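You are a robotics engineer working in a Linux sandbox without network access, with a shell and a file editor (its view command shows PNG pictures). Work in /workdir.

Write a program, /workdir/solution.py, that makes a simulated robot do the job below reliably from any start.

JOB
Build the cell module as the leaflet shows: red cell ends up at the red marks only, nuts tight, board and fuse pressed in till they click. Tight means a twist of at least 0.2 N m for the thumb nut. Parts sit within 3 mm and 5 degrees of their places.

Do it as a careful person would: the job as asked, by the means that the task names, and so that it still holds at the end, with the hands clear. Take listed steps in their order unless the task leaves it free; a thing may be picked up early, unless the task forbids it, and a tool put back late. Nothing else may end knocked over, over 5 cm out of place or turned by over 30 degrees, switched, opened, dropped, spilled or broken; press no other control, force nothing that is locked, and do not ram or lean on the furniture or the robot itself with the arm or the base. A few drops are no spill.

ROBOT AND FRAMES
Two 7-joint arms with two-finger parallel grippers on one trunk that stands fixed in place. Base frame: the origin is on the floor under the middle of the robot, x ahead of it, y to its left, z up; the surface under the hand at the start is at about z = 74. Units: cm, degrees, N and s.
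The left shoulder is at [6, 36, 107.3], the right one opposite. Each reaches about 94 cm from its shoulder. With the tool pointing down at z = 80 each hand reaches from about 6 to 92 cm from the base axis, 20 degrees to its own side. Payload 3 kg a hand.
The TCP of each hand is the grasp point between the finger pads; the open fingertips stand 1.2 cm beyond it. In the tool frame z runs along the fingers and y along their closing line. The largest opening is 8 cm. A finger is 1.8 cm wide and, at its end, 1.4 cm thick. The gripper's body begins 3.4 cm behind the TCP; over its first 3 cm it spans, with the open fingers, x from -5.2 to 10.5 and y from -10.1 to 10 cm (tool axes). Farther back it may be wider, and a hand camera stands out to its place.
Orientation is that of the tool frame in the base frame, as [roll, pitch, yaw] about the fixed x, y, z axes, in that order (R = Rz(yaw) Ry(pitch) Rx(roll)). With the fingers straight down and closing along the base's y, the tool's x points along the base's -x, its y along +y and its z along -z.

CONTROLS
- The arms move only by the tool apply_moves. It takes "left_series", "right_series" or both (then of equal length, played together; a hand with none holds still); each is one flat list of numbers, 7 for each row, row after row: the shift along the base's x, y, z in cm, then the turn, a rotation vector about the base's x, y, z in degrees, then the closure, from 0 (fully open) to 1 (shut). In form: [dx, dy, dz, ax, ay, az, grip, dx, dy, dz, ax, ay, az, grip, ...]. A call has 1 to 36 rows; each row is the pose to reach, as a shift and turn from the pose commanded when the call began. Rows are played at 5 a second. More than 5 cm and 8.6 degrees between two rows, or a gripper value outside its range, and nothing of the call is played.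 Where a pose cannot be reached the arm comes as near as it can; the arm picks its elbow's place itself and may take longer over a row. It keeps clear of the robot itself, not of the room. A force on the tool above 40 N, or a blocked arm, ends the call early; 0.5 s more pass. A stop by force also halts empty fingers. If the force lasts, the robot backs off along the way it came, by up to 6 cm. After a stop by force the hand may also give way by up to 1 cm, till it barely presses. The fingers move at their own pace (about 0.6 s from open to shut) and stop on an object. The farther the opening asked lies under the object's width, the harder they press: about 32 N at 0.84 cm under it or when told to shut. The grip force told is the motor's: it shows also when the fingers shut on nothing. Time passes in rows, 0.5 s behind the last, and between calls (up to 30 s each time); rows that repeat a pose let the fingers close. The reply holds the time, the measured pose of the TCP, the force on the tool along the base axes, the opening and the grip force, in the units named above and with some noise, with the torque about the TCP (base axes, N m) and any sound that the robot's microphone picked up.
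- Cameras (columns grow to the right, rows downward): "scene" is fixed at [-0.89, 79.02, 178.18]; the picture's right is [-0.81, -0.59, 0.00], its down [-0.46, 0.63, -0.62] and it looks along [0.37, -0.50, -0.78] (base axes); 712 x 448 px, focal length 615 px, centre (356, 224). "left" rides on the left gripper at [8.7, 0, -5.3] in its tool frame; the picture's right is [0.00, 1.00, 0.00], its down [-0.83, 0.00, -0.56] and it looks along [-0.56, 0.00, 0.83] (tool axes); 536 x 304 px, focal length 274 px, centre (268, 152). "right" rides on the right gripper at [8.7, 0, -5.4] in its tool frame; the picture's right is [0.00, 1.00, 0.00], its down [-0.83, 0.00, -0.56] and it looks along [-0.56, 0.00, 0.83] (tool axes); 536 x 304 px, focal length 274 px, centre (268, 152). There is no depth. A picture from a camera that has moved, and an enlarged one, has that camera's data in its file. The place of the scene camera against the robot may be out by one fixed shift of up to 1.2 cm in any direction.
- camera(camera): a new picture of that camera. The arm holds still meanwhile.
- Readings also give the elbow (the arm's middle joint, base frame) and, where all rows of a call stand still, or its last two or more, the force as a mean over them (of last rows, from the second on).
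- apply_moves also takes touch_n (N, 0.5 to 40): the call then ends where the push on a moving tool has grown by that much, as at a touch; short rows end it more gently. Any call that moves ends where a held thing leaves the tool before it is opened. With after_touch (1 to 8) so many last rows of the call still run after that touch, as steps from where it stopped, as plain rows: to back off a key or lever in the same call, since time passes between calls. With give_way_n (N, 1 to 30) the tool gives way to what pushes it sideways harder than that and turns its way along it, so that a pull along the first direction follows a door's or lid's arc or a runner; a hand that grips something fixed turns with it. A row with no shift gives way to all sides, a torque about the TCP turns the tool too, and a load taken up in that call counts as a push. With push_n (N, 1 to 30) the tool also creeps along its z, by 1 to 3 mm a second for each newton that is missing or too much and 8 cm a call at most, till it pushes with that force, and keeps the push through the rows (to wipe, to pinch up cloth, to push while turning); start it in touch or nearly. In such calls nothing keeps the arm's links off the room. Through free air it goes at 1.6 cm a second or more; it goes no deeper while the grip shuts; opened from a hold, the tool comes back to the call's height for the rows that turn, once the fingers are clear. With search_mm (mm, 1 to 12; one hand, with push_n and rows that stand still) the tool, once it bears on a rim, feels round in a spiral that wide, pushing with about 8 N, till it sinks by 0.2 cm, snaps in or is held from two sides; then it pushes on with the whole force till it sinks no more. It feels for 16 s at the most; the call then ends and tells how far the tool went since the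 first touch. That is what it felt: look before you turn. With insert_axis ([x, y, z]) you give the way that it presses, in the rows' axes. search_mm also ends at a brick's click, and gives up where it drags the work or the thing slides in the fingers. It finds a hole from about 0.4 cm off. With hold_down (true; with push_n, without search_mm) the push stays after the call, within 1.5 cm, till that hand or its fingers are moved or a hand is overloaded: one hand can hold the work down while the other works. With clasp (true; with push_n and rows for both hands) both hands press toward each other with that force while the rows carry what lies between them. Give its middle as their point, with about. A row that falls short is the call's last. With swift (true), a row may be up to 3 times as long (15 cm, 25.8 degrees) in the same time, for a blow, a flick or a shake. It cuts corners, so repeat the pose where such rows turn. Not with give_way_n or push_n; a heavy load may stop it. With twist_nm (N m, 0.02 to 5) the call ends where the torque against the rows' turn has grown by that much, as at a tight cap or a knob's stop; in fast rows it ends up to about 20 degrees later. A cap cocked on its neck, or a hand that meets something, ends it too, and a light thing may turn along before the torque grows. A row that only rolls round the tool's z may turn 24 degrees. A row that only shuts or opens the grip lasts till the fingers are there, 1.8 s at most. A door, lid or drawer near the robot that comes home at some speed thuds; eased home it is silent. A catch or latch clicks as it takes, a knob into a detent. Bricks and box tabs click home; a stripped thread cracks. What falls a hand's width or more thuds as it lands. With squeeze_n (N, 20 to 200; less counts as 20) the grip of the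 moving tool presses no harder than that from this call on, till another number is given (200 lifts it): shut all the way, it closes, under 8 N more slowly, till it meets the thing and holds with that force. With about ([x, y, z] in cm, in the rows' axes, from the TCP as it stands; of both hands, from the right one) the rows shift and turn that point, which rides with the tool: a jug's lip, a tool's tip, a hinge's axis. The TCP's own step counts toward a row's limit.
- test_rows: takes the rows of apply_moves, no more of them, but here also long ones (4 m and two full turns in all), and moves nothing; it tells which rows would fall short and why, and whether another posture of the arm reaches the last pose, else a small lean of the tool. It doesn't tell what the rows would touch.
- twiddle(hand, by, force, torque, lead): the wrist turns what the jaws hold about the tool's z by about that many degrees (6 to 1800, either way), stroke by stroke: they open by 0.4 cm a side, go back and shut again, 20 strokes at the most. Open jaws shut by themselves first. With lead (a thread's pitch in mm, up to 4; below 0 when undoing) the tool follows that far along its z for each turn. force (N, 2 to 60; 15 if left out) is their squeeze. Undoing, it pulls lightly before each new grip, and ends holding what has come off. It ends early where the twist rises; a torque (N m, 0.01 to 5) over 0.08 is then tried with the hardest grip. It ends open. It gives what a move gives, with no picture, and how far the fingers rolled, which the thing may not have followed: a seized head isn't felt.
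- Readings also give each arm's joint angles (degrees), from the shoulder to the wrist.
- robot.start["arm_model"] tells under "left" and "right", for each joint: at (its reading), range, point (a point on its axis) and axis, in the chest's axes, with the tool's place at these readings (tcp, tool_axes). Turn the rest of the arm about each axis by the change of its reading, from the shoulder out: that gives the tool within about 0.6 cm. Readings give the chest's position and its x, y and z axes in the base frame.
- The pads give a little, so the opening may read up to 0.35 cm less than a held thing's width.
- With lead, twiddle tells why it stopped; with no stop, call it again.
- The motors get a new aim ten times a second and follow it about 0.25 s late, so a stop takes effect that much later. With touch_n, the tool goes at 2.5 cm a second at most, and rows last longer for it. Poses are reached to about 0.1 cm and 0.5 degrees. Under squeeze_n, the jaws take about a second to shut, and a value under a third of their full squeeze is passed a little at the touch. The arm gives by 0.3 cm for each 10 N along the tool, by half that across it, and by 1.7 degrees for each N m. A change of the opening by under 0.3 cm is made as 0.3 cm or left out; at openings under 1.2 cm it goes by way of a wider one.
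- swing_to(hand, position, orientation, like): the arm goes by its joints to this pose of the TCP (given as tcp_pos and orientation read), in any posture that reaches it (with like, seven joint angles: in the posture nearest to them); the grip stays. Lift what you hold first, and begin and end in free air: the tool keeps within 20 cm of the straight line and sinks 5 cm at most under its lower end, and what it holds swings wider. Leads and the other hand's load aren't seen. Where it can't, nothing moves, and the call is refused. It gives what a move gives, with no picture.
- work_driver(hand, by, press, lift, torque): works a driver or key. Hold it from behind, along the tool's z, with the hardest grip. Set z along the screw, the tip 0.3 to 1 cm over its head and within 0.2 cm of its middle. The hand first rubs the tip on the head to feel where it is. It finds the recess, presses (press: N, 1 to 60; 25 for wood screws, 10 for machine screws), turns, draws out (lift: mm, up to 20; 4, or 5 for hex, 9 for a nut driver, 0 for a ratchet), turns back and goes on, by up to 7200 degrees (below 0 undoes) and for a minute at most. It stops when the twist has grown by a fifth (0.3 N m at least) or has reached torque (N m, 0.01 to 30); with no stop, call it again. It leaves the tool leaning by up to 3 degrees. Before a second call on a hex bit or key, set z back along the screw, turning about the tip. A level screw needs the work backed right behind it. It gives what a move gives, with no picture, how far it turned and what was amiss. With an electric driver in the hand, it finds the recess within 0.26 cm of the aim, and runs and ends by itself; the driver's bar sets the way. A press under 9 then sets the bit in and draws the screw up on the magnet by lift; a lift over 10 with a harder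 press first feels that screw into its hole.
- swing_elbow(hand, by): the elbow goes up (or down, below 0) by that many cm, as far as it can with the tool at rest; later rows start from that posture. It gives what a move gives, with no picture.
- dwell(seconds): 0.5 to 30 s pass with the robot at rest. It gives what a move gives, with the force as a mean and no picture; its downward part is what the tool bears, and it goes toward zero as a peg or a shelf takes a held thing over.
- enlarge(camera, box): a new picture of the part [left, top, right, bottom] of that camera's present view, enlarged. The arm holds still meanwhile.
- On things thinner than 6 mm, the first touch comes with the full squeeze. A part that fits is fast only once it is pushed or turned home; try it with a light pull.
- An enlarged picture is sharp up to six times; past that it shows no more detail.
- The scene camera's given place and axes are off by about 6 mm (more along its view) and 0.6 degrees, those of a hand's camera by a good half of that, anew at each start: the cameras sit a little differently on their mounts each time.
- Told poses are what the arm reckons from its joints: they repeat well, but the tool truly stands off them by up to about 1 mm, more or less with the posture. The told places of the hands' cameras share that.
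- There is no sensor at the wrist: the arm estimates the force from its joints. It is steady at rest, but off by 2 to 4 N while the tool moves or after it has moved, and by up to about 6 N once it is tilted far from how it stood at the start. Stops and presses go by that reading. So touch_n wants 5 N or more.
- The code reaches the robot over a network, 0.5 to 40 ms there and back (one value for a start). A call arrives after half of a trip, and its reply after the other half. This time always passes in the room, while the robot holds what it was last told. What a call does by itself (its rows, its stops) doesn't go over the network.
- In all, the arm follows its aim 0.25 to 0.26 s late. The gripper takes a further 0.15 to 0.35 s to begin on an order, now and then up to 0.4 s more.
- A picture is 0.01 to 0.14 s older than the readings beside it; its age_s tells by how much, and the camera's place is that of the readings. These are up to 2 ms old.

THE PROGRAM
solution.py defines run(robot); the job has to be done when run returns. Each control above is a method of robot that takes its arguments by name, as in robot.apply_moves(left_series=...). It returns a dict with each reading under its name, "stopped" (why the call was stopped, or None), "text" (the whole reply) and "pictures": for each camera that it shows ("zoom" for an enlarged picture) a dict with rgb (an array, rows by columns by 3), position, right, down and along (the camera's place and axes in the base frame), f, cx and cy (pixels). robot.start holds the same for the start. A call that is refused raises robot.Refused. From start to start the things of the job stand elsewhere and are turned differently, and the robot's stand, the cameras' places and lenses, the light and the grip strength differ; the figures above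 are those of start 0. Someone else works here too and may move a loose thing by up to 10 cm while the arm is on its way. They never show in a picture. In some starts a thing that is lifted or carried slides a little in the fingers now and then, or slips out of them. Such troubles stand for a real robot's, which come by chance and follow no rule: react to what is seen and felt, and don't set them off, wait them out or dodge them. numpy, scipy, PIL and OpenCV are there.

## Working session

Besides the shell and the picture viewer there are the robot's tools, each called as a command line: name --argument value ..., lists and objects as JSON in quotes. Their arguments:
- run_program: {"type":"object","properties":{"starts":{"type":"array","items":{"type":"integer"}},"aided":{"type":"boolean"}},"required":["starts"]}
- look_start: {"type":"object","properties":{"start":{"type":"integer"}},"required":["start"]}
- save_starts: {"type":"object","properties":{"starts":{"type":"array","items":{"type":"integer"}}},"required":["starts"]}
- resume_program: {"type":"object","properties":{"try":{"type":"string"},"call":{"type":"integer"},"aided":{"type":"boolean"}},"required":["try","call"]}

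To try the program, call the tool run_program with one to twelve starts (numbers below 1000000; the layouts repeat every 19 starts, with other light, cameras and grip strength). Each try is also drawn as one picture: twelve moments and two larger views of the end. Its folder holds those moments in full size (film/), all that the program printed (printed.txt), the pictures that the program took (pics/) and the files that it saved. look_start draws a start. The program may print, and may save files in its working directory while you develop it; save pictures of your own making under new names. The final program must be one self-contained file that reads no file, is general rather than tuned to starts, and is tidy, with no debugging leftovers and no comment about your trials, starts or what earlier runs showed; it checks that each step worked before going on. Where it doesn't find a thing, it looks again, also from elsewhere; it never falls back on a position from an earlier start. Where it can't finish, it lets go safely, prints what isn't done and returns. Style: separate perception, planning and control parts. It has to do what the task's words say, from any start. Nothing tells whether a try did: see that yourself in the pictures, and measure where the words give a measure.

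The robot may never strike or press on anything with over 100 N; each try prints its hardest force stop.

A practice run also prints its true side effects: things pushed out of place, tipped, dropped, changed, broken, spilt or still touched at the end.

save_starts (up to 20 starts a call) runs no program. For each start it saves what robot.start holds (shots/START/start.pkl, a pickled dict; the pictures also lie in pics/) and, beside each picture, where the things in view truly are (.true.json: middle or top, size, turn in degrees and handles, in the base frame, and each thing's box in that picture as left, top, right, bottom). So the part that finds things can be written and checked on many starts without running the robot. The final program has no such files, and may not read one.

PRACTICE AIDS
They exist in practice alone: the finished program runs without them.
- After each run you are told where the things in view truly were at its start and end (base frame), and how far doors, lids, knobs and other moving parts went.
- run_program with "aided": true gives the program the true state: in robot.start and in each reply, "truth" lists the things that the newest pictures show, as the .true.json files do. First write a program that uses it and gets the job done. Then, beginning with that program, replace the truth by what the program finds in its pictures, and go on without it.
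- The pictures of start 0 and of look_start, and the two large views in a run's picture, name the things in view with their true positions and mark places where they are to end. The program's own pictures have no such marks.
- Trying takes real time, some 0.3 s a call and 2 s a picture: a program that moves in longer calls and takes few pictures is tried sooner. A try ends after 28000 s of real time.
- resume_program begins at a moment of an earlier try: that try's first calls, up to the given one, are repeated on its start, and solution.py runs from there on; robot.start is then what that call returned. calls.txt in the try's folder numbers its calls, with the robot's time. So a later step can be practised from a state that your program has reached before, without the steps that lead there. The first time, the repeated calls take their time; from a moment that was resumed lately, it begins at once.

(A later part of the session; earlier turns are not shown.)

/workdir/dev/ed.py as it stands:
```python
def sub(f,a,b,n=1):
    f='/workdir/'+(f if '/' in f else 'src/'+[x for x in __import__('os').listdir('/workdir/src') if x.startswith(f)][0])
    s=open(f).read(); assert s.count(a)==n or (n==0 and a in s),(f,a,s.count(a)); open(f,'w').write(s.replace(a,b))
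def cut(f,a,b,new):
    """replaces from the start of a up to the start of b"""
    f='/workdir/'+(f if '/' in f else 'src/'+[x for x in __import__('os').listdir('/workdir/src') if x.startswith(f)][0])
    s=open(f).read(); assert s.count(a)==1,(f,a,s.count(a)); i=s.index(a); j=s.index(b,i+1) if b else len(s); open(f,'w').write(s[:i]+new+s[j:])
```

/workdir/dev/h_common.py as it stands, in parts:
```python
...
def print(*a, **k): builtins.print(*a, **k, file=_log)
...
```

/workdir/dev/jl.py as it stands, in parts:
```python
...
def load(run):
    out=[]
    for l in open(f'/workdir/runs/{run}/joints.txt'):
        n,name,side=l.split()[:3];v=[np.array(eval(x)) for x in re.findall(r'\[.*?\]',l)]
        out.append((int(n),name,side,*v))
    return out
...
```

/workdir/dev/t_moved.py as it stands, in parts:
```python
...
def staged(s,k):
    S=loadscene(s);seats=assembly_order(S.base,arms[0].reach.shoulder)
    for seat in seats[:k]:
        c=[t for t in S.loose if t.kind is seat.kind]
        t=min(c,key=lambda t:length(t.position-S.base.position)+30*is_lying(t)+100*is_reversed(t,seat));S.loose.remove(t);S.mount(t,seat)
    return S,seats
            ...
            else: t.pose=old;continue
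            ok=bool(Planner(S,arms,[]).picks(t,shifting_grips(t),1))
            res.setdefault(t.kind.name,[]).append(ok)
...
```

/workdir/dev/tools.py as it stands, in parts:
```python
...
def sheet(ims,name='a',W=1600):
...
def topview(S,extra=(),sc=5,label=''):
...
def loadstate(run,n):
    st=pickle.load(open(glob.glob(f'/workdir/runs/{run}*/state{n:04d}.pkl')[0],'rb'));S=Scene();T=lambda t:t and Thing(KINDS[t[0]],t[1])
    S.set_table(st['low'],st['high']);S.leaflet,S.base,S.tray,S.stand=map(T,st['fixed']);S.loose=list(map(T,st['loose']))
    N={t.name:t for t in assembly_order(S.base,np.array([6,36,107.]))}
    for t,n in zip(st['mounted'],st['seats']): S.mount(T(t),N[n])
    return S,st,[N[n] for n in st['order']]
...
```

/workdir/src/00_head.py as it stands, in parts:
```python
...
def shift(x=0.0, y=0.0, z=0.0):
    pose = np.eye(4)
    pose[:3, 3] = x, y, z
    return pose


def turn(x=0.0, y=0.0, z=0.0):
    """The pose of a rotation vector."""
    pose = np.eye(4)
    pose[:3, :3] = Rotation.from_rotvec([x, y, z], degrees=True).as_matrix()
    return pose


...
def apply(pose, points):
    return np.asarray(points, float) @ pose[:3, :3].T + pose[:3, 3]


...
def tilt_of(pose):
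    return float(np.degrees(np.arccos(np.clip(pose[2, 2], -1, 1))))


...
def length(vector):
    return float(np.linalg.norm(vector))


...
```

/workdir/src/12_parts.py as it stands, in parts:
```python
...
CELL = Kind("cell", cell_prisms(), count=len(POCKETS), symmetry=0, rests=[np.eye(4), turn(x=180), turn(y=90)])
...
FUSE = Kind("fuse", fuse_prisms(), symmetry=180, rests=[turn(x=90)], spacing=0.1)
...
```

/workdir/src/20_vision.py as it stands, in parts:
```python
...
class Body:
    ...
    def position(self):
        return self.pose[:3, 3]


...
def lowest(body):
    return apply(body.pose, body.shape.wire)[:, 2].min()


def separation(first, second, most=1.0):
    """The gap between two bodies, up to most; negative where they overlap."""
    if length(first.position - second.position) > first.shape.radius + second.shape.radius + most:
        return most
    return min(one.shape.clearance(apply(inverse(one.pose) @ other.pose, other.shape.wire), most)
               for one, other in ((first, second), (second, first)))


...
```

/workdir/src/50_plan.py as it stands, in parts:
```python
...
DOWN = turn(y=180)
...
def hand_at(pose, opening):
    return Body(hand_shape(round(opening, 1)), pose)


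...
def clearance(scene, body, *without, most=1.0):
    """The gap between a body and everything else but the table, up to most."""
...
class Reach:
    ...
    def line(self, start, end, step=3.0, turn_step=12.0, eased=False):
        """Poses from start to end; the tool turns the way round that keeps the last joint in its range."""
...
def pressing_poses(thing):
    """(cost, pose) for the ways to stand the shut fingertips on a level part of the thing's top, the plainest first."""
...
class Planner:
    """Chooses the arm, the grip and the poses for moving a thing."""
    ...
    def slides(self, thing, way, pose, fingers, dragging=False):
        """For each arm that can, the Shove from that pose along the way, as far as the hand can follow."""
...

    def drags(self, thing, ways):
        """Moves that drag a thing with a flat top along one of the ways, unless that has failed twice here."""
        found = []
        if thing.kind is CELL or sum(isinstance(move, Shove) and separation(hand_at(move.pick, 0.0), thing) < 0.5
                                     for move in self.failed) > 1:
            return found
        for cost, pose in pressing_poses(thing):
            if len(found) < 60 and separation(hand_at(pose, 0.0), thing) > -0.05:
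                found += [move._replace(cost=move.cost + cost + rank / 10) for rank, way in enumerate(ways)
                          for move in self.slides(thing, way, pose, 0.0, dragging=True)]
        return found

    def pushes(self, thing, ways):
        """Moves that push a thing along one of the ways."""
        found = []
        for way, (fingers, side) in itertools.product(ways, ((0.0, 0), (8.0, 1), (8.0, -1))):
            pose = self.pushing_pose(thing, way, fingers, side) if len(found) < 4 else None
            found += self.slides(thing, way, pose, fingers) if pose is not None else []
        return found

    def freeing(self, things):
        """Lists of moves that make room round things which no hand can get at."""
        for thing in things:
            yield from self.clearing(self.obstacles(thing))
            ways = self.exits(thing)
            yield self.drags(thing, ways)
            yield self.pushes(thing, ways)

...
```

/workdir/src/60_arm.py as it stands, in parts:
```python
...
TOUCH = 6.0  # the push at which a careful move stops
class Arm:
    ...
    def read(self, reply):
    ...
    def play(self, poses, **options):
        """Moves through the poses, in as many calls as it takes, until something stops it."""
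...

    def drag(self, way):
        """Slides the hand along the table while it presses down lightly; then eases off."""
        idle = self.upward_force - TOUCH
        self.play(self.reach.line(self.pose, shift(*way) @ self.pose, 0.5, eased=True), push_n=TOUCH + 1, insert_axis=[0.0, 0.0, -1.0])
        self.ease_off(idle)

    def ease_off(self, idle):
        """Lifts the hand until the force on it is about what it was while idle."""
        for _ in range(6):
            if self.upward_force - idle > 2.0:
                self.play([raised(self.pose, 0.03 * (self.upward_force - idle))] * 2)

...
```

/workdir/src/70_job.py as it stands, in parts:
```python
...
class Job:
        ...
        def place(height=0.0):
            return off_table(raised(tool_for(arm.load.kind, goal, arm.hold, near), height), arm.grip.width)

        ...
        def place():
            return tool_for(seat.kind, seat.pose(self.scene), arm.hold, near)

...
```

View /workdir/v/a.png

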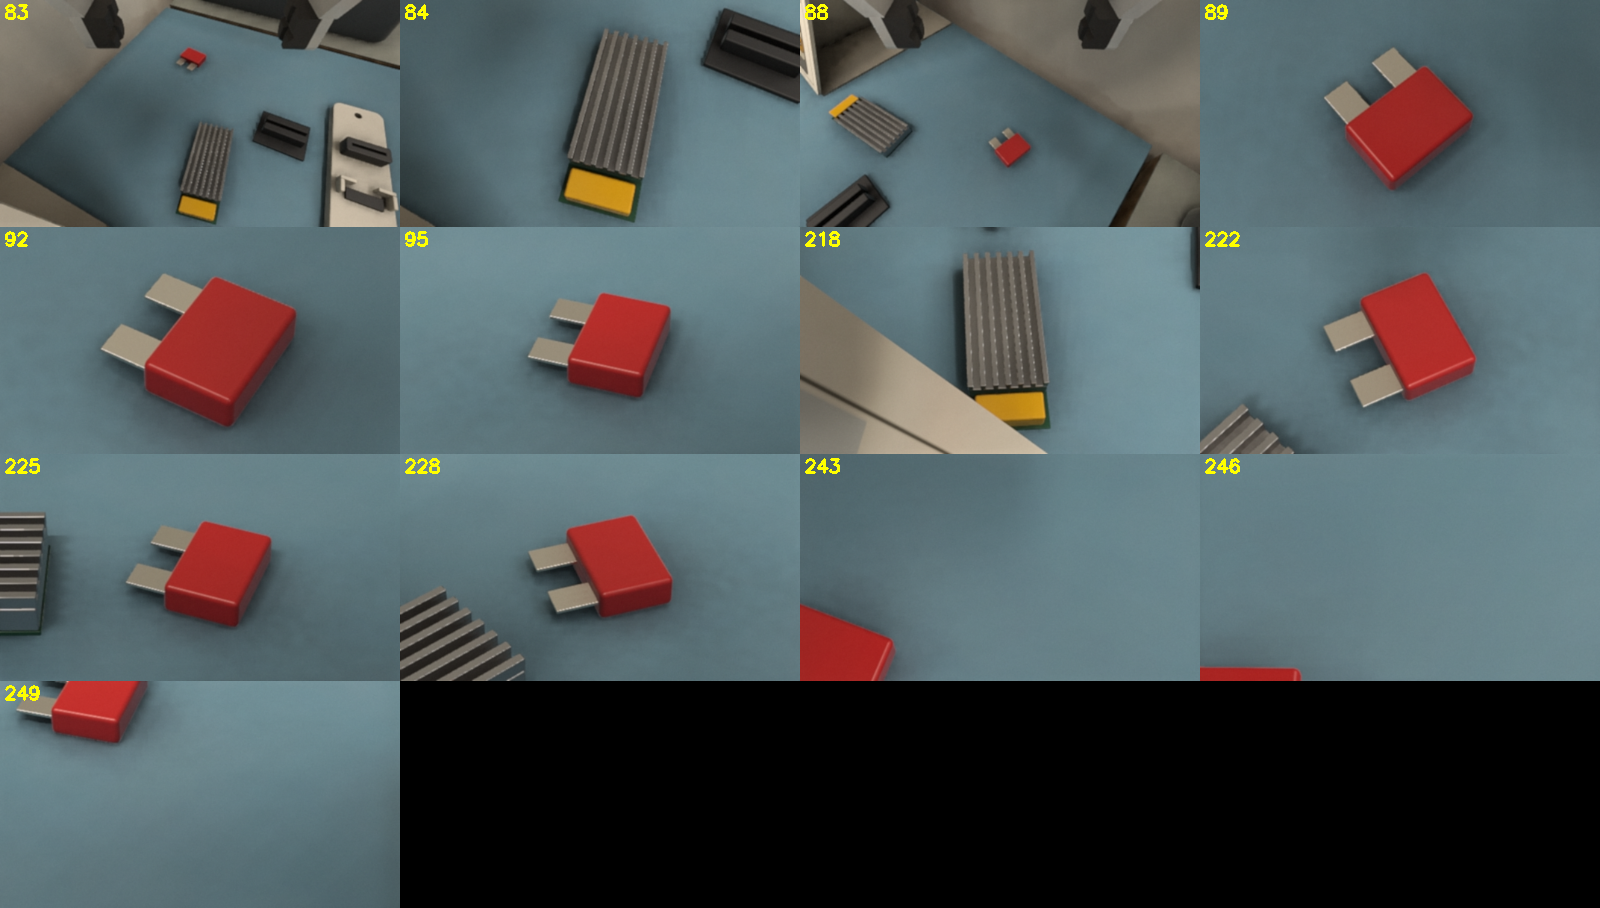

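```bash
cd /workdir && grep -n "^23[0-9] \|^9[89] \|^10[0-6] " runs/088_start9/joints.txt; cat > dev/t_tmp.py <<'EOF'
exec(open('/workdir/dev/tools.py').read())
n=int(glob.glob('/workdir/runs/088_start9/state*')[0][-8:-4])
S,st,_=loadstate('088_start9',n);print(S.low,S.high)
p=shift(76.92,-49.12,76.6)@turn(-11.8,-17.48,0)@turn(z=-78.01)@DOWN
h=hand_at(p,0.);w=apply(p,h.shape.wire)
print([round(separation(h,r,5),2) for r in S.room],lowest(h),w[w[:,1].argmin()],w[w[:,0].argmax()])
print(w[(w[:,1]<S.low[1]-2)][:,2].min())
EOF
python3 dev/t_tmp.py; ls runs/088_start9/film
```

```text
43:98 apply_moves right [-30.4, 60.9, 23.1, 73.6, 0.7, 52.9, -60.1] [34.59, -49.11, 115.99] [77.8, -48.59, 77.33] [164.8, 15.1, -140.1]
44:99 apply_moves right [-29.9, 61.7, 22.6, 73.0, 0.3, 52.5, -59.9] [34.82, -48.92, 115.6] [77.87, -48.64, 76.62] [165.2, 14.6, -140.0]
45:100 apply_moves right [-24.3, 59.7, 23.2, 79.5, 0.5, 45.8, -53.8] [35.71, -45.9, 116.7] [77.89, -39.73, 75.71] [165.4, 14.5, -140.1]
46:101 apply_moves right [-24.4, 59.8, 23.4, 79.5, 0.6, 45.9, -54.0] [35.71, -45.9, 116.7] [77.87, -39.53, 75.71] [165.2, 14.6, -140.0]
47:102 apply_moves right [-24.5, 59.4, 23.4, 79.7, 0.7, 46.0, -53.9] [35.61, -45.91, 116.8] [77.84, -39.53, 75.95] [165.2, 14.6, -140.0]
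48:103 apply_moves right [-24.5, 59.3, 23.5, 79.8, 0.7, 46.0, -53.9] [35.59, -45.9, 116.88] [77.83, -39.54, 76.05] [165.2, 14.6, -140.0]
49:104 apply_moves right [-24.5, 59.1, 23.5, 79.9, 0.7, 46.1, -53.9] [35.59, -45.9, 116.99] [77.84, -39.55, 76.26] [165.2, 14.6, -140.0]
50:105 apply_moves right [-24.6, 59.0, 23.5, 80.0, 0.7, 46.2, -53.8] [35.51, -45.89, 117.12] [77.86, -39.54, 76.34] [165.2, 14.6, -140.0]
51:106 apply_moves right [-24.6, 58.7, 23.6, 80.2, 0.8, 46.3, -53.8] [35.49, -45.91, 117.3] [77.84, -39.54, 76.59] [165.2, 14.6, -140.0]
125:230 apply_moves right [4.6, 40.8, -13.7, 96.1, -3.5, 25.4, 76.8] [32.81, -35.81, 126.01] [79.43, -46.71, 87.74] [164.9, 15.1, 99.7]
126:231 apply_moves right [2.6, 53.0, -11.7, 92.0, -4.5, 17.4, 78.9] [36.1, -36.31, 119.88] [79.38, -46.65, 77.14] [165.0, 15.1, 100.1]
127:232 apply_moves right [2.5, 53.8, -11.7, 91.4, -4.4, 17.2, 78.8] [36.31, -36.41, 119.49] [79.46, -46.71, 76.61] [165.0, 15.1, 100.2]
128:233 apply_moves right [0.3, 50.8, -11.3, 97.4, -4.4, 13.4, 76.4] [35.6, -37.5, 121.0] [77.04, -49.13, 76.7] [164.8, 15.0, 100.1]
129:234 apply_moves right [0.3, 50.5, -11.4, 97.8, -4.4, 13.5, 76.4] [35.5, -37.51, 121.2] [76.89, -49.14, 76.81] [164.9, 15.0, 100.2]
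130:235 apply_moves right [0.3, 50.3, -11.4, 97.9, -4.4, 13.5, 76.4] [35.51, -37.5, 121.31] [76.9, -49.15, 76.98] [164.9, 15.0, 100.1]
131:236 apply_moves right [0.4, 50.2, -11.4, 97.9, -4.4, 13.6, 76.4] [35.51, -37.5, 121.31] [76.91, -49.15, 77.09] [164.8, 15.0, 100.1]
132:237 apply_moves right [0.4, 49.9, -11.4, 98.0, -4.4, 13.7, 76.3] [35.42, -37.41, 121.4] [76.9, -49.16, 77.25] [164.9, 15.0, 100.1]
133:238 apply_moves right [0.4, 49.8, -11.5, 98.1, -4.4, 13.8, 76.3] [35.42, -37.39, 121.5] [76.91, -49.14, 77.38] [164.8, 15.0, 100.1]
134:239 apply_moves right [0.4, 49.6, -11.5, 98.2, -4.4, 13.9, 76.3] [35.29, -37.42, 121.59] [76.92, -49.12, 77.51] [164.8, 15.0, 100.1]
[ 35. -60.] [88.333 43.   ]
[np.float64(3.06), np.float64(5.0), np.float64(5.0)] 74.89750222720323 [ 74.673 -53.779  81.603] [ 85.775 -47.163  82.492]
00_0s.png
01_25s.png
02_47s.png
03_88s.png
04_107s.png
05_136s.png
06_161s.png
07_211s.png
08_253s.png
09_315s.png
10_371s.png
11_478s.pngTraceback (most recent call last):
  File "/workdir/dev/t_tmp.py", line 7, in <module>
    print(w[(w[:,1]<S.low[1]-2)][:,2].min())
          ~~~~~~~~~~~~~~~~~~~~~~~~~~~~~~~^^
    return umr_minimum(a, axis, None, out, keepdims, initial, where)
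ValueError: zero-size array to reduction operation minimum which has no identity
```

View /workdir/runs/088_start9/film.png

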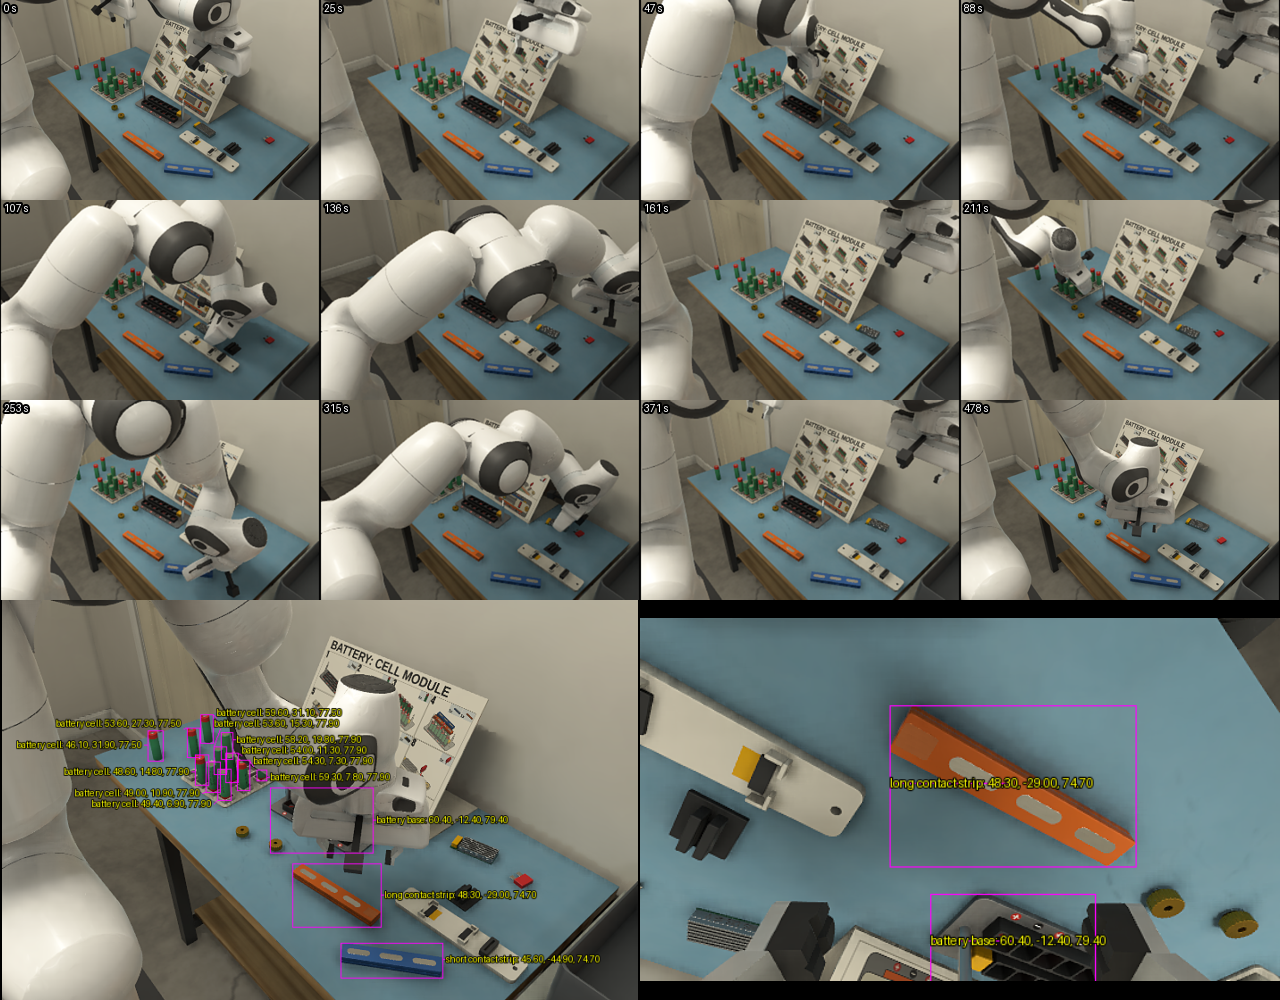

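```bash
cd /workdir && python3 - <<'EOF'
exec(open('dev/ed.py').read())
cut('60','    def drag(self, way):','    def ease_off(self, idle):','''    def drag(self, way):
        """Slides the hand along the table while it presses down lightly."""
        rows = self.reach.line(self.pose, shift(*way) @ self.pose, 0.5, eased=True)
        self.play(rows, push_n=TOUCH + 1, insert_axis=[0.0, 0.0, -1.0])

''')
EOF
cat > dev/t_moved2.py <<'EOF'
A=__import__('sys').argv[1:];__name__='x'
exec(open('/workdir/dev/t_moved.py').read())
cases=pickle.load(open('/workdir/dev/mv0.pkl','rb'))+pickle.load(open('/workdir/dev/mv1.pkl','rb'))
def case(n):
    s,k,i,p=cases[n];S,seats=staged(s,k);t=S.loose[i];t.pose=p;return s,k,S,seats,t
if A[0]=='show':
    ims=[]
    for n in (map(int,A[1:]) if A[1:] else range(len(cases))):
        s,k,S,seats,t=case(n);im=topview(S,sc=7);c=(int((S.high[1]+3-t.position[1])*7),int((S.high[0]+3-t.position[0])*7));cv2.circle(im,c,35,(0,255,255),1)
        im=cv2.copyMakeBorder(im,130,130,130,130,0)[c[1]+30:c[1]+230,c[0]:c[0]+260].copy();cv2.putText(im,'%d L%d k%d'%(n,s,k),(4,16),0,.55,(0,255,255),2);ims.append(im)
    sheet(ims)
elif A[0]!='lib':
  for n in map(int,A):
    s,k,S,seats,t=case(n);P=Planner(S,arms,[]);t0=time.time();r='NONE'
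    for j,ms in enumerate(P.freeing([t])):
        if ms: m=min(ms,key=lambda m:m.cost);r='%s cost %.1f len %.1f'%(['clear','drag','push'][j],m.cost,length(m.pick[:3,3]-m.place[:3,3]));break
    print(n,'L',s,'k',k,t.kind.name,t.position.round(1),round(tilt_of(t.pose)),r,'%.0fs'%(time.time()-t0),flush=True)
EOF
cat /tmp/a.txt /tmp/b.txt
```

```text
0 365s {'cell': '9/25'}
2 164s {}
4 119s {}
6 208s {'board': '1/10'}
8 160s {'cell': '2/40', 'board': '1/10', 'fuse': '3/10'}
10 118s {}
1 121s {'cell': '1/40'}
3 363s {}
5 97s {}
7 203s {'cell': '3/40', 'short strip': '1/10', 'board': '1/10'}
9 186s {}
11 131s {}
13 154s {}
15 152s {'board': '1/10'}
```

```bash
cd /workdir && tail -n 5 /tmp/a.txt /tmp/b.txt; python3 dev/t_moved2.py show
```

```text
==> /tmp/a.txt <==
2 164s {}
4 119s {}
6 208s {'board': '1/10'}
8 160s {'cell': '2/40', 'board': '1/10', 'fuse': '3/10'}
10 118s {}

==> /tmp/b.txt <==
9 186s {}
11 131s {}
13 154s {}
15 152s {'board': '1/10'}
17 158s {}Traceback (most recent call last):
  File "/workdir/dev/t_moved2.py", line 3, in <module>
    cases=pickle.load(open('/workdir/dev/mv0.pkl','rb'))+pickle.load(open('/workdir/dev/mv1.pkl','rb'))
                      ~~~~^^^^^^^^^^^^^^^^^^^^^^^^^^^^^
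FileNotFoundError: [Errno 2] No such file or directory: '/workdir/dev/mv0.pkl'
```

View /workdir/v/a.png

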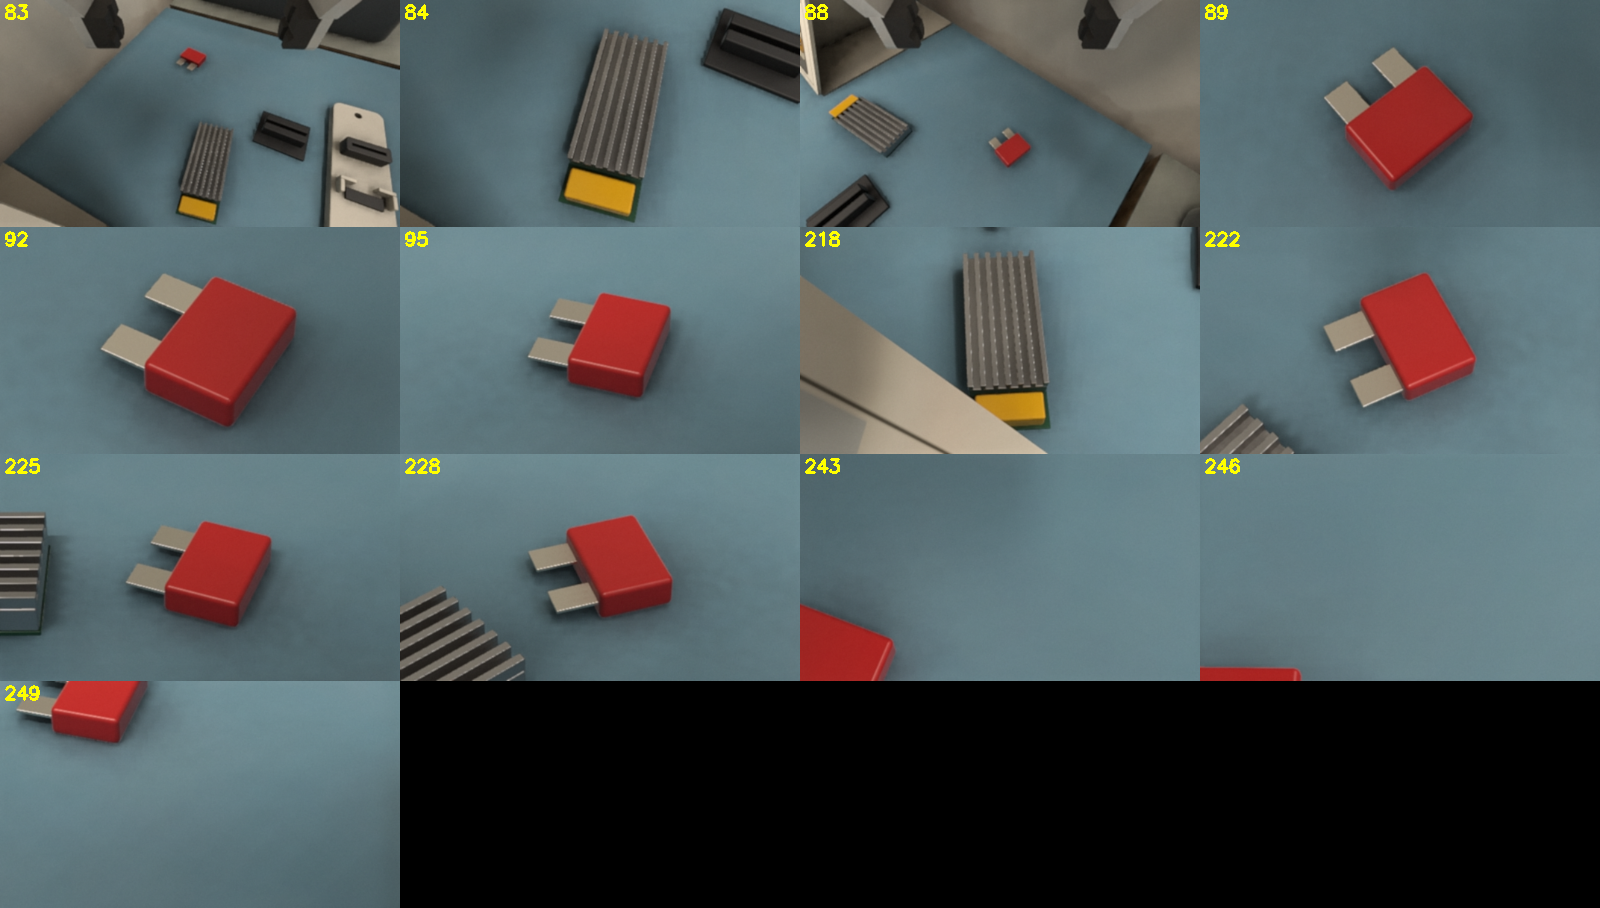

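```bash
cd /workdir && cat /tmp/bash_jobs.1000/92cdd8b9bfcc/stderr | tail -20
```

```text
Traceback (most recent call last):
  File "/workdir/dev/t_moved.py", line 18, in <module>
    i=rng.choice(c);t=S.loose[i];old=t.pose
  File "numpy/random/_generator.pyx", line 869, in numpy.random._generator.Generator.choice
ValueError: a cannot be empty unless no samples are taken
```

```bash
cd /workdir && python3 - <<'EOF'
exec(open('dev/ed.py').read())
sub('dev/t_moved.py',"            i=rng.choice(c)","            if not c: continue\n            i=rng.choice(c)")
sub('dev/t_moved.py',"        t=min(c,key","        if not c: continue\n        t=min(c,key")
sub('dev/t_moved.py',"            ok=bool(","            easy=separation(t,S.leaflet,9)>=9 and t.position[0]<76 and clearance(S,t,t,most=2.5)>=2.5\n            ok=easy or bool(")
sub('dev/t_moved2.py',"+pickle.load(open('/workdir/dev/mv1.pkl','rb'))","+pickle.load(open('/workdir/dev/mv1.pkl','rb'))+pickle.load(open('/workdir/dev/mv2.pkl','rb'))")
EOF
export OMP_NUM_THREADS=1 OPENBLAS_NUM_THREADS=1; python3 dev/t_moved.py dev/mv0.pkl 0 4 6 12 > /tmp/a.txt & python3 dev/t_moved.py dev/mv2.pkl 8 14 16 18 > /tmp/b.txt; wait; cat /tmp/a.txt /tmp/b.txt;  python3 dev/t_moved2.py show
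```

```text
0 257s {'cell': '9/25'}
4 75s {'board': '3/10'}
6 60s {'board': '1/10'}
12 108s {}
8 80s {'fuse': '3/10'}
14 110s {}
16 47s {}
18 92s {'cell': '1/30'}
```

View /workdir/v/a.png

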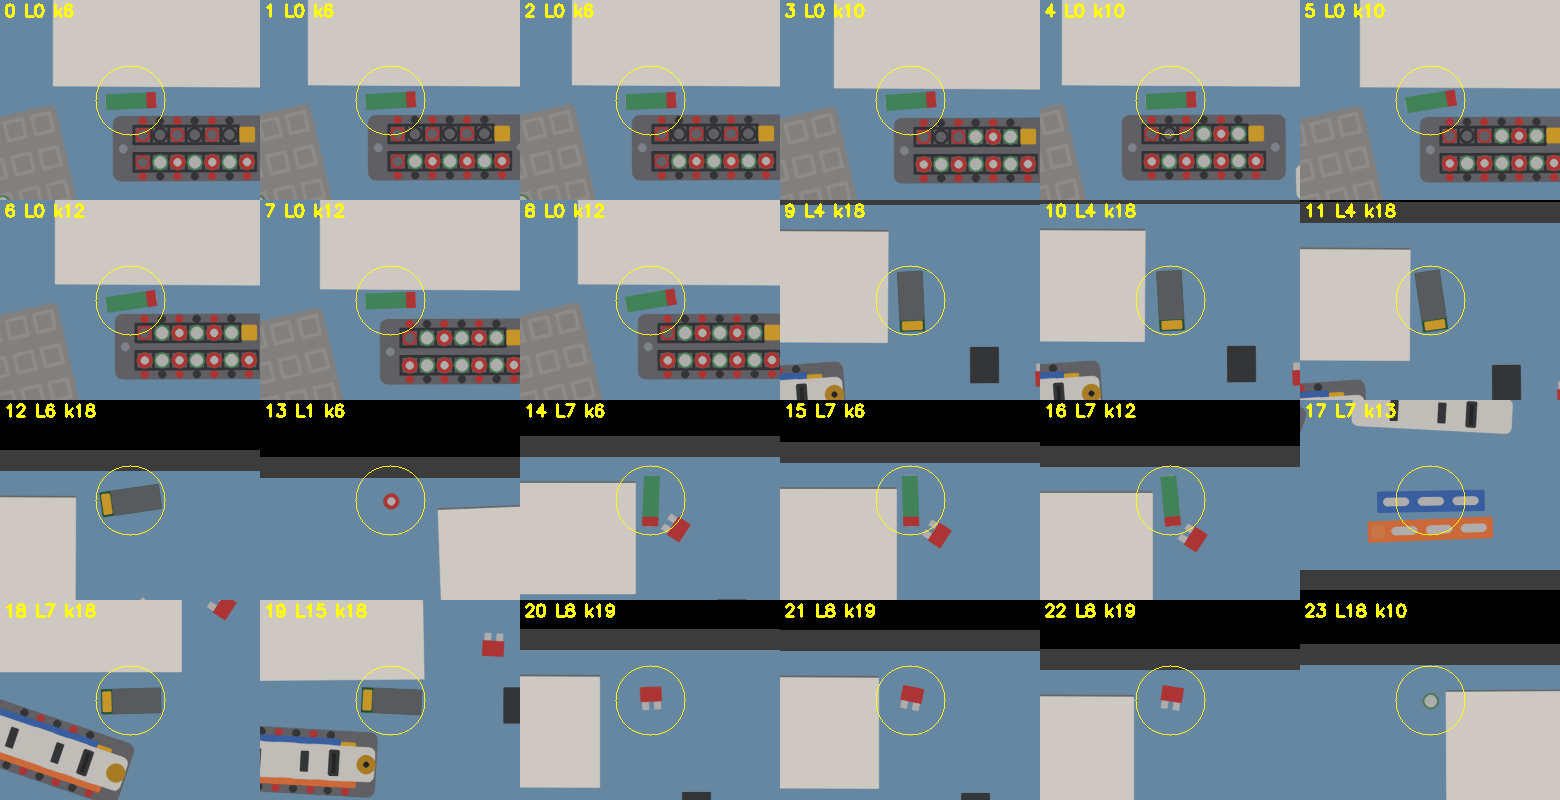

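```bash
cd /workdir && export OMP_NUM_THREADS=1 OPENBLAS_NUM_THREADS=1; (timeout 560 python3 dev/t_moved2.py 9 10 11 12 17 18 19 20 21 22 > /tmp/a.txt &  timeout 560 python3 dev/t_moved2.py 13 23 14 16 1 4 7  > /tmp/b.txt; wait); cat /tmp/a.txt /tmp/b.txt
```

```text
9 L 4 k 18 board [ 79.2 -23.5  74. ] 0 drag cost 2.8 len 9.0 21s
10 L 4 k 18 board [ 79.1 -23.9  74. ] 0 drag cost 2.6 len 9.0 22s
11 L 4 k 18 board [ 81.8 -23.3  74. ] 0 drag cost 3.3 len 9.0 19s
12 L 6 k 18 board [ 88.6 -28.1  74. ] 0 drag cost 4.5 len 9.0 22s
17 L 7 k 13 short strip [ 49.8 -31.1  74. ] 0 clear cost 7.8 len 31.6 7s
18 L 7 k 18 board [ 69.2 -12.8  74. ] 0 drag cost 1.8 len 9.0 18s
19 L 15 k 18 board [ 60.5 -20.7  74. ] 0 drag cost 1.8 len 9.0 19s
20 L 8 k 19 fuse [ 80.5 -37.6  74.4] 90 drag cost 3.4 len 6.0 48s
21 L 8 k 19 fuse [ 80.6 -34.8  74.4] 90 push cost 2.1 len 9.0 112s
22 L 8 k 19 fuse [ 83.4 -35.5  74.4] 90 push cost 12.3 len 6.0 137s
13 L 1 k 6 cell [83.6 26.5 77.5] 0 NONE 136s
23 L 18 k 10 cell [87.8 14.4 77.5] 180 NONE 136s
14 L 7 k 6 cell [ 86.6 -22.2  75. ] 90 NONE 6s
16 L 7 k 12 cell [ 88.1 -22.6  75. ] 90 NONE 26s
1 L 0 k 6 cell [56.2 11.  75. ] 90 push cost 13.1 len 6.0 51s
4 L 0 k 10 cell [56.2  7.3 75. ] 90 push cost 10.0 len 9.0 93s
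7 L 0 k 12 cell [56.7 12.8 75. ] 90 push cost 9.3 len 4.5 64s
```

```bash
cd /workdir && python3 - <<'EOF'
exec(open('dev/ed.py').read())
cut('50','    def drags(self, thing, ways):','    def pushes(self','''    def drags(self, thing, ways):
        """Moves that drag a thing with a broad top along one of the ways, unless that has failed twice here."""
        tried = [move for move in self.failed if isinstance(move, Shove) and separation(hand_at(move.pick, 0.0), thing) < 0.5]
        found = []
        for cost, pose in pressing_poses(thing) if thing.kind not in (CELL, FUSE) and len(tried) < 2 else ():
            if len(found) < 60 and separation(hand_at(pose, 0.0), thing) > -0.05:
                found += [move._replace(cost=move.cost + cost + rank / 10) for rank, way in enumerate(ways)
                          for move in self.slides(thing, way, pose, 0.0, dragging=True)]
        return found

''')
sub('60',"self.play(rows, push_n=TOUCH + 1, insert_axis=[0.0, 0.0, -1.0])","self.play(rows, push_n=TOUCH + 1, insert_axis=[0.0, 0.0, -1.0], touch_n=3 * TOUCH)")
EOF
grep -nv '#D$' src/*.py | awk -F: '{l=$0; sub(/^[^:]*:[0-9]*:/,"",l); if(length(l)>128) print}'; OMP_NUM_THREADS=1 python3 dev/t_moved2.py 20
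```

```text
src/12_parts.py:107:                   ((-1.45, 1.45, -1.45, -1.15), (-1.45, 1.45, 1.15, 1.45), (-1.45, -1.15, -1.15, 1.15), (1.15, 1.45, -1.15, 1.15))]
src/20_vision.py:158:        fins, blue, table, unknown = ((paint == PAINT_INDEX[name]).reshape(2, -1).any(0) for name in ("fins", "blue", "table", "unknown"))
src/30_survey.py:204:        return ((middle > self.low - 1) & (middle < self.high + 1)).all() and all(separation(thing, other) > -1.0 for other in self.drawn)
src/30_survey.py:208:        return self.has_room(thing) and (lowest(thing) < TABLE_Z + 0.6 or any(separation(thing, other) < 0.6 for other in self.drawn))
src/30_survey.py:247:        rivals = [self.best_near(Thing(kind, shift(*spot)), 0.8 + kind.shape.radius / 4, 100.0) for spot in self.hot_spots(kind, 2)]
src/30_survey.py:248:        scores = {thing: gain(self.canvases, thing, mean=False) * (1.15 if thing in guesses else 1.0 if self.is_borne(thing) else 0.3)
src/40_scene.py:87:        self.leaflet, module = (next(iter(finder.find(kind, 1, least_share=0.1)), None) for kind in (LEAFLET, self.module_kind()))
src/40_scene.py:120:                thing = finder.find_astray(kind, [thing for thing in doubtful if thing.kind is kind and thing not in self.loose])
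src/50_plan.py:228:    return [Grip((0, 0, end * z), 2, WIDTHS[thing.kind], spin + (180 if end < 0 else 0), sense * min(tilt, lean), cost=number / 2)
src/50_plan.py:423:        """How awkward a pose of the hand is; infinite where it is out of reach, or the hand touches something on its way down."""
src/50_plan.py:431:            passing = (clearance(self.scene, hand_at(raised(pose, height), opening), thing, most=0.1) for height in (1.5, 3.0, 4.5, 6.5))
src/50_plan.py:439:        return sum(1.0 if length(offset / [1, 1, 1, 20, 20, 20]) < 0.6 else 0.5 * (length(offset[:3]) < 3) for offset in offsets)
src/50_plan.py:490:            apart = all(length(spot - other) > 5 for other in chosen) and all(length(spot - other) > 12 for other in scene.shunned)
src/50_plan.py:545:        holds = [(grip, held_pose(standing, grip, grip.on(standing.pose))) for grip in upright_grips(standing) if grip.cost < 1.5]
src/50_plan.py:549:                    if all(separation(hand_at(np.eye(4), pick.grip.width + giving), hand_at(pick.hold @ inverse(hold), grip.width + taking)) > 0.3
src/50_plan.py:562:                    moves.append(Move(cost, pick.arm, thing, pick.grip, pick.pose, place, Pick(0.0, other, grip, pose, hold), None))
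src/50_plan.py:599:        return [thing for thing in self.scene.loose if separation(thing, cells, 5.0) < 5.0 and not self.lone_picks(thing, cells)]
src/70_job.py:61:            poses = [view_pose(np.array([near + x + nudge + 47 * np.tan(np.radians(34 - lean)), middle + part * (end - middle), TABLE_Z]),
src/70_job.py:310:        taker.travel(above(tool_pose(taker.pose[:3, 3], -taker.reach.roll(tool_pose(taker.pose[:3, 3]))), taker.opening, taker.carried()))
20 L 8 k 19 fuse [ 80.5 -37.6  74.4] 90 push cost 1.0 len 6.0 73s
```

```bash
cd /workdir && sed -n 103,109p src/12_parts.py; sed -n 150,166p src/20_vision.py; sed -n 200,256p src/30_survey.py
```

```text
def tray_prisms():
    prisms = [box(-9.74, 9.74, -8.23, 8.23, 0.0, TRAY_FLOOR, "tray", corner=0.6)]
    for x, y in itertools.product(np.arange(-7.5, 8, 5), np.arange(-6, 7, 4)):
        prisms += [box(x + a, x + b, y + c, y + d, TRAY_FLOOR, 1.5, "rim") for a, b, c, d in
                   ((-1.45, 1.45, -1.45, -1.15), (-1.45, 1.45, 1.15, 1.45), (-1.45, -1.15, -1.15, 1.15), (1.15, 1.45, -1.15, 1.15))]
    return prisms

        bodies = [body] + [other for other in others if other is not body]
        depth, paint, upward = picture.trace(np.vstack([pixels - 1.2 * normals, pixels + 1.2 * normals]), bodies)
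        before, after = np.split(shaded(paint, upward), 2)
        own_depth = np.linalg.norm(sight[self.index], axis=1)
        slack = 0.1 + 5 * own_depth / picture.focal + 0.6 * shape.upright[self.index]
        nearest = np.minimum(*np.split(depth, 2))
        touches = np.minimum(*np.split(np.abs(depth - np.tile(own_depth, 2)), 2)) < slack
        step = after - before
        fins, blue, table, unknown = ((paint == PAINT_INDEX[name]).reshape(2, -1).any(0) for name in ("fins", "blue", "table", "unknown"))
        step[fins | (blue & table), 0] = 0.0  # bare metal may be of any brightness, and the table darker than blue in a shadow
        vague = VAGUE[paint].reshape(2, -1).any(0)
        known = ~vague | (~unknown & (np.linalg.norm(step[:, 1:], axis=1) > 0.35))
        usable = known & touches & (nearest > own_depth - slack) & (np.linalg.norm(step, axis=1) > 0.25)
        same_paint = np.equal(*np.split(paint, 2))
        self.index, self.step = self.index[usable], step[usable]
        self.before_room = (np.maximum(*np.split(depth, 2)) > 4 * own_depth + 30)[usable]  # which is of any colour
        self.trust = np.where(same_paint, 0.3, 1.0)[usable]

    def has_room(self, thing):
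        """Whether a thing would stand on the table there, and not in another thing."""
        middle = outline(thing).mean(0)[:2]
        return ((middle > self.low - 1) & (middle < self.high + 1)).all() and all(separation(thing, other) > -1.0 for other in self.drawn)

    def is_borne(self, thing):
        """Whether a thing would rest on the table or on another thing there."""
        return self.has_room(thing) and (lowest(thing) < TABLE_Z + 0.6 or any(separation(thing, other) < 0.6 for other in self.drawn))

    def hot_spots(self, kind, most):
        """The points over the table where the pictures agree best on an unexplained patch of the kind's colours."""
        paints, counts = np.unique(kind.shape.skin[1], return_counts=True)
        axes = [np.arange(low, high) for low, high in zip([*self.low, TABLE_Z + 0.5], [*self.high, TABLE_Z + 13])]
        points, scores = np.stack(np.meshgrid(*axes, indexing="ij"), -1), 0.0
        for canvas in self.canvases:
            rows, columns, seen = canvas.sight(points)
            reward = canvas.rewards(paints[counts > 0.15 * counts.sum()]).max(-1)
            scores = scores + seen * np.maximum(reward, 0.3 * reward)[rows, columns]
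        scores = gaussian_filter(scores, 0.7)
        peaks = (scores == maximum_filter(scores, 5)) & (scores > 0.1)
        return points[peaks][np.argsort(-scores[peaks])][:most]

    def best_flip(self, thing, bias=1.0):
        """The thing, or a like one turned over or round if that fits better by more than the bias."""
        middle = shift(*(thing.shape.low + thing.shape.high) / 2)
        flips = [turn(y=180), turn(x=180), turn(z=180)][:3 if thing.kind.symmetry == 360 else 1]
        rivals = [Thing(thing.kind, thing.pose @ middle @ flip @ inverse(middle)) for flip in flips]
        for rival in rivals:
            rival.astray = thing.astray
            fit(self.pictures, {rival: resting_doubt(rival, 0.4)}, self.drawn, reach=0.6, rounds=6)
        self.ratios = [gain(self.canvases, rival, mean=False) / gain(self.canvases, thing, mean=False) for rival in rivals]  #D
        return max([thing, *rivals], key=lambda one: gain(self.canvases, one, mean=False) * (bias if one is thing else 1.0))

    def best_near(self, thing, shift_doubt, turn_doubt):
        """A like thing at whatever pose near its own fits best, whichever way up."""
        found = Thing(thing.kind, hunt(self.canvases, thing, np.diag(np.square([shift_doubt] * 3 + [turn_doubt] * 3))))
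        rivals = [found, *(laid_flat(found, axis) for axis in np.argsort(np.abs(found.pose[2, :3]))[1:])]
        for rival in rivals:
            rival.astray = True
            fit(self.pictures, {rival: resting_doubt(rival, 0.3)}, self.drawn, reach=0.4, rounds=6)
            keep_on_table(rival)
        self.flats = [(round(tilt_of(r.pose)), round(gain(self.canvases, r, mean=False))) for r in rivals]  #D
        return self.best_flip(max(rivals, key=lambda one: gain(self.canvases, one, mean=False)))

    def find_astray(self, kind, guesses):
        """A thing that may have fallen anywhere and lie anyhow, or None. guesses are doubtful finds of it."""
        rivals = [self.best_near(Thing(kind, shift(*spot)), 0.8 + kind.shape.radius / 4, 100.0) for spot in self.hot_spots(kind, 2)]
        scores = {thing: gain(self.canvases, thing, mean=False) * (1.15 if thing in guesses else 1.0 if self.is_borne(thing) else 0.3)
                  for thing in [*rivals, *guesses] if gain(self.canvases, thing) > LEAST_GAIN}
        thing = max(scores, key=scores.get, default=None)
        print("   astray", kind.name, [(t in guesses, np.round(t.position, 1), round(tilt_of(t.pose)), round(v), round(agreement(self.pictures, [t], self.drawn), 2)) for t, v in scores.items()])  #D
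        if thing:
            self.add(thing)
        return thing
```

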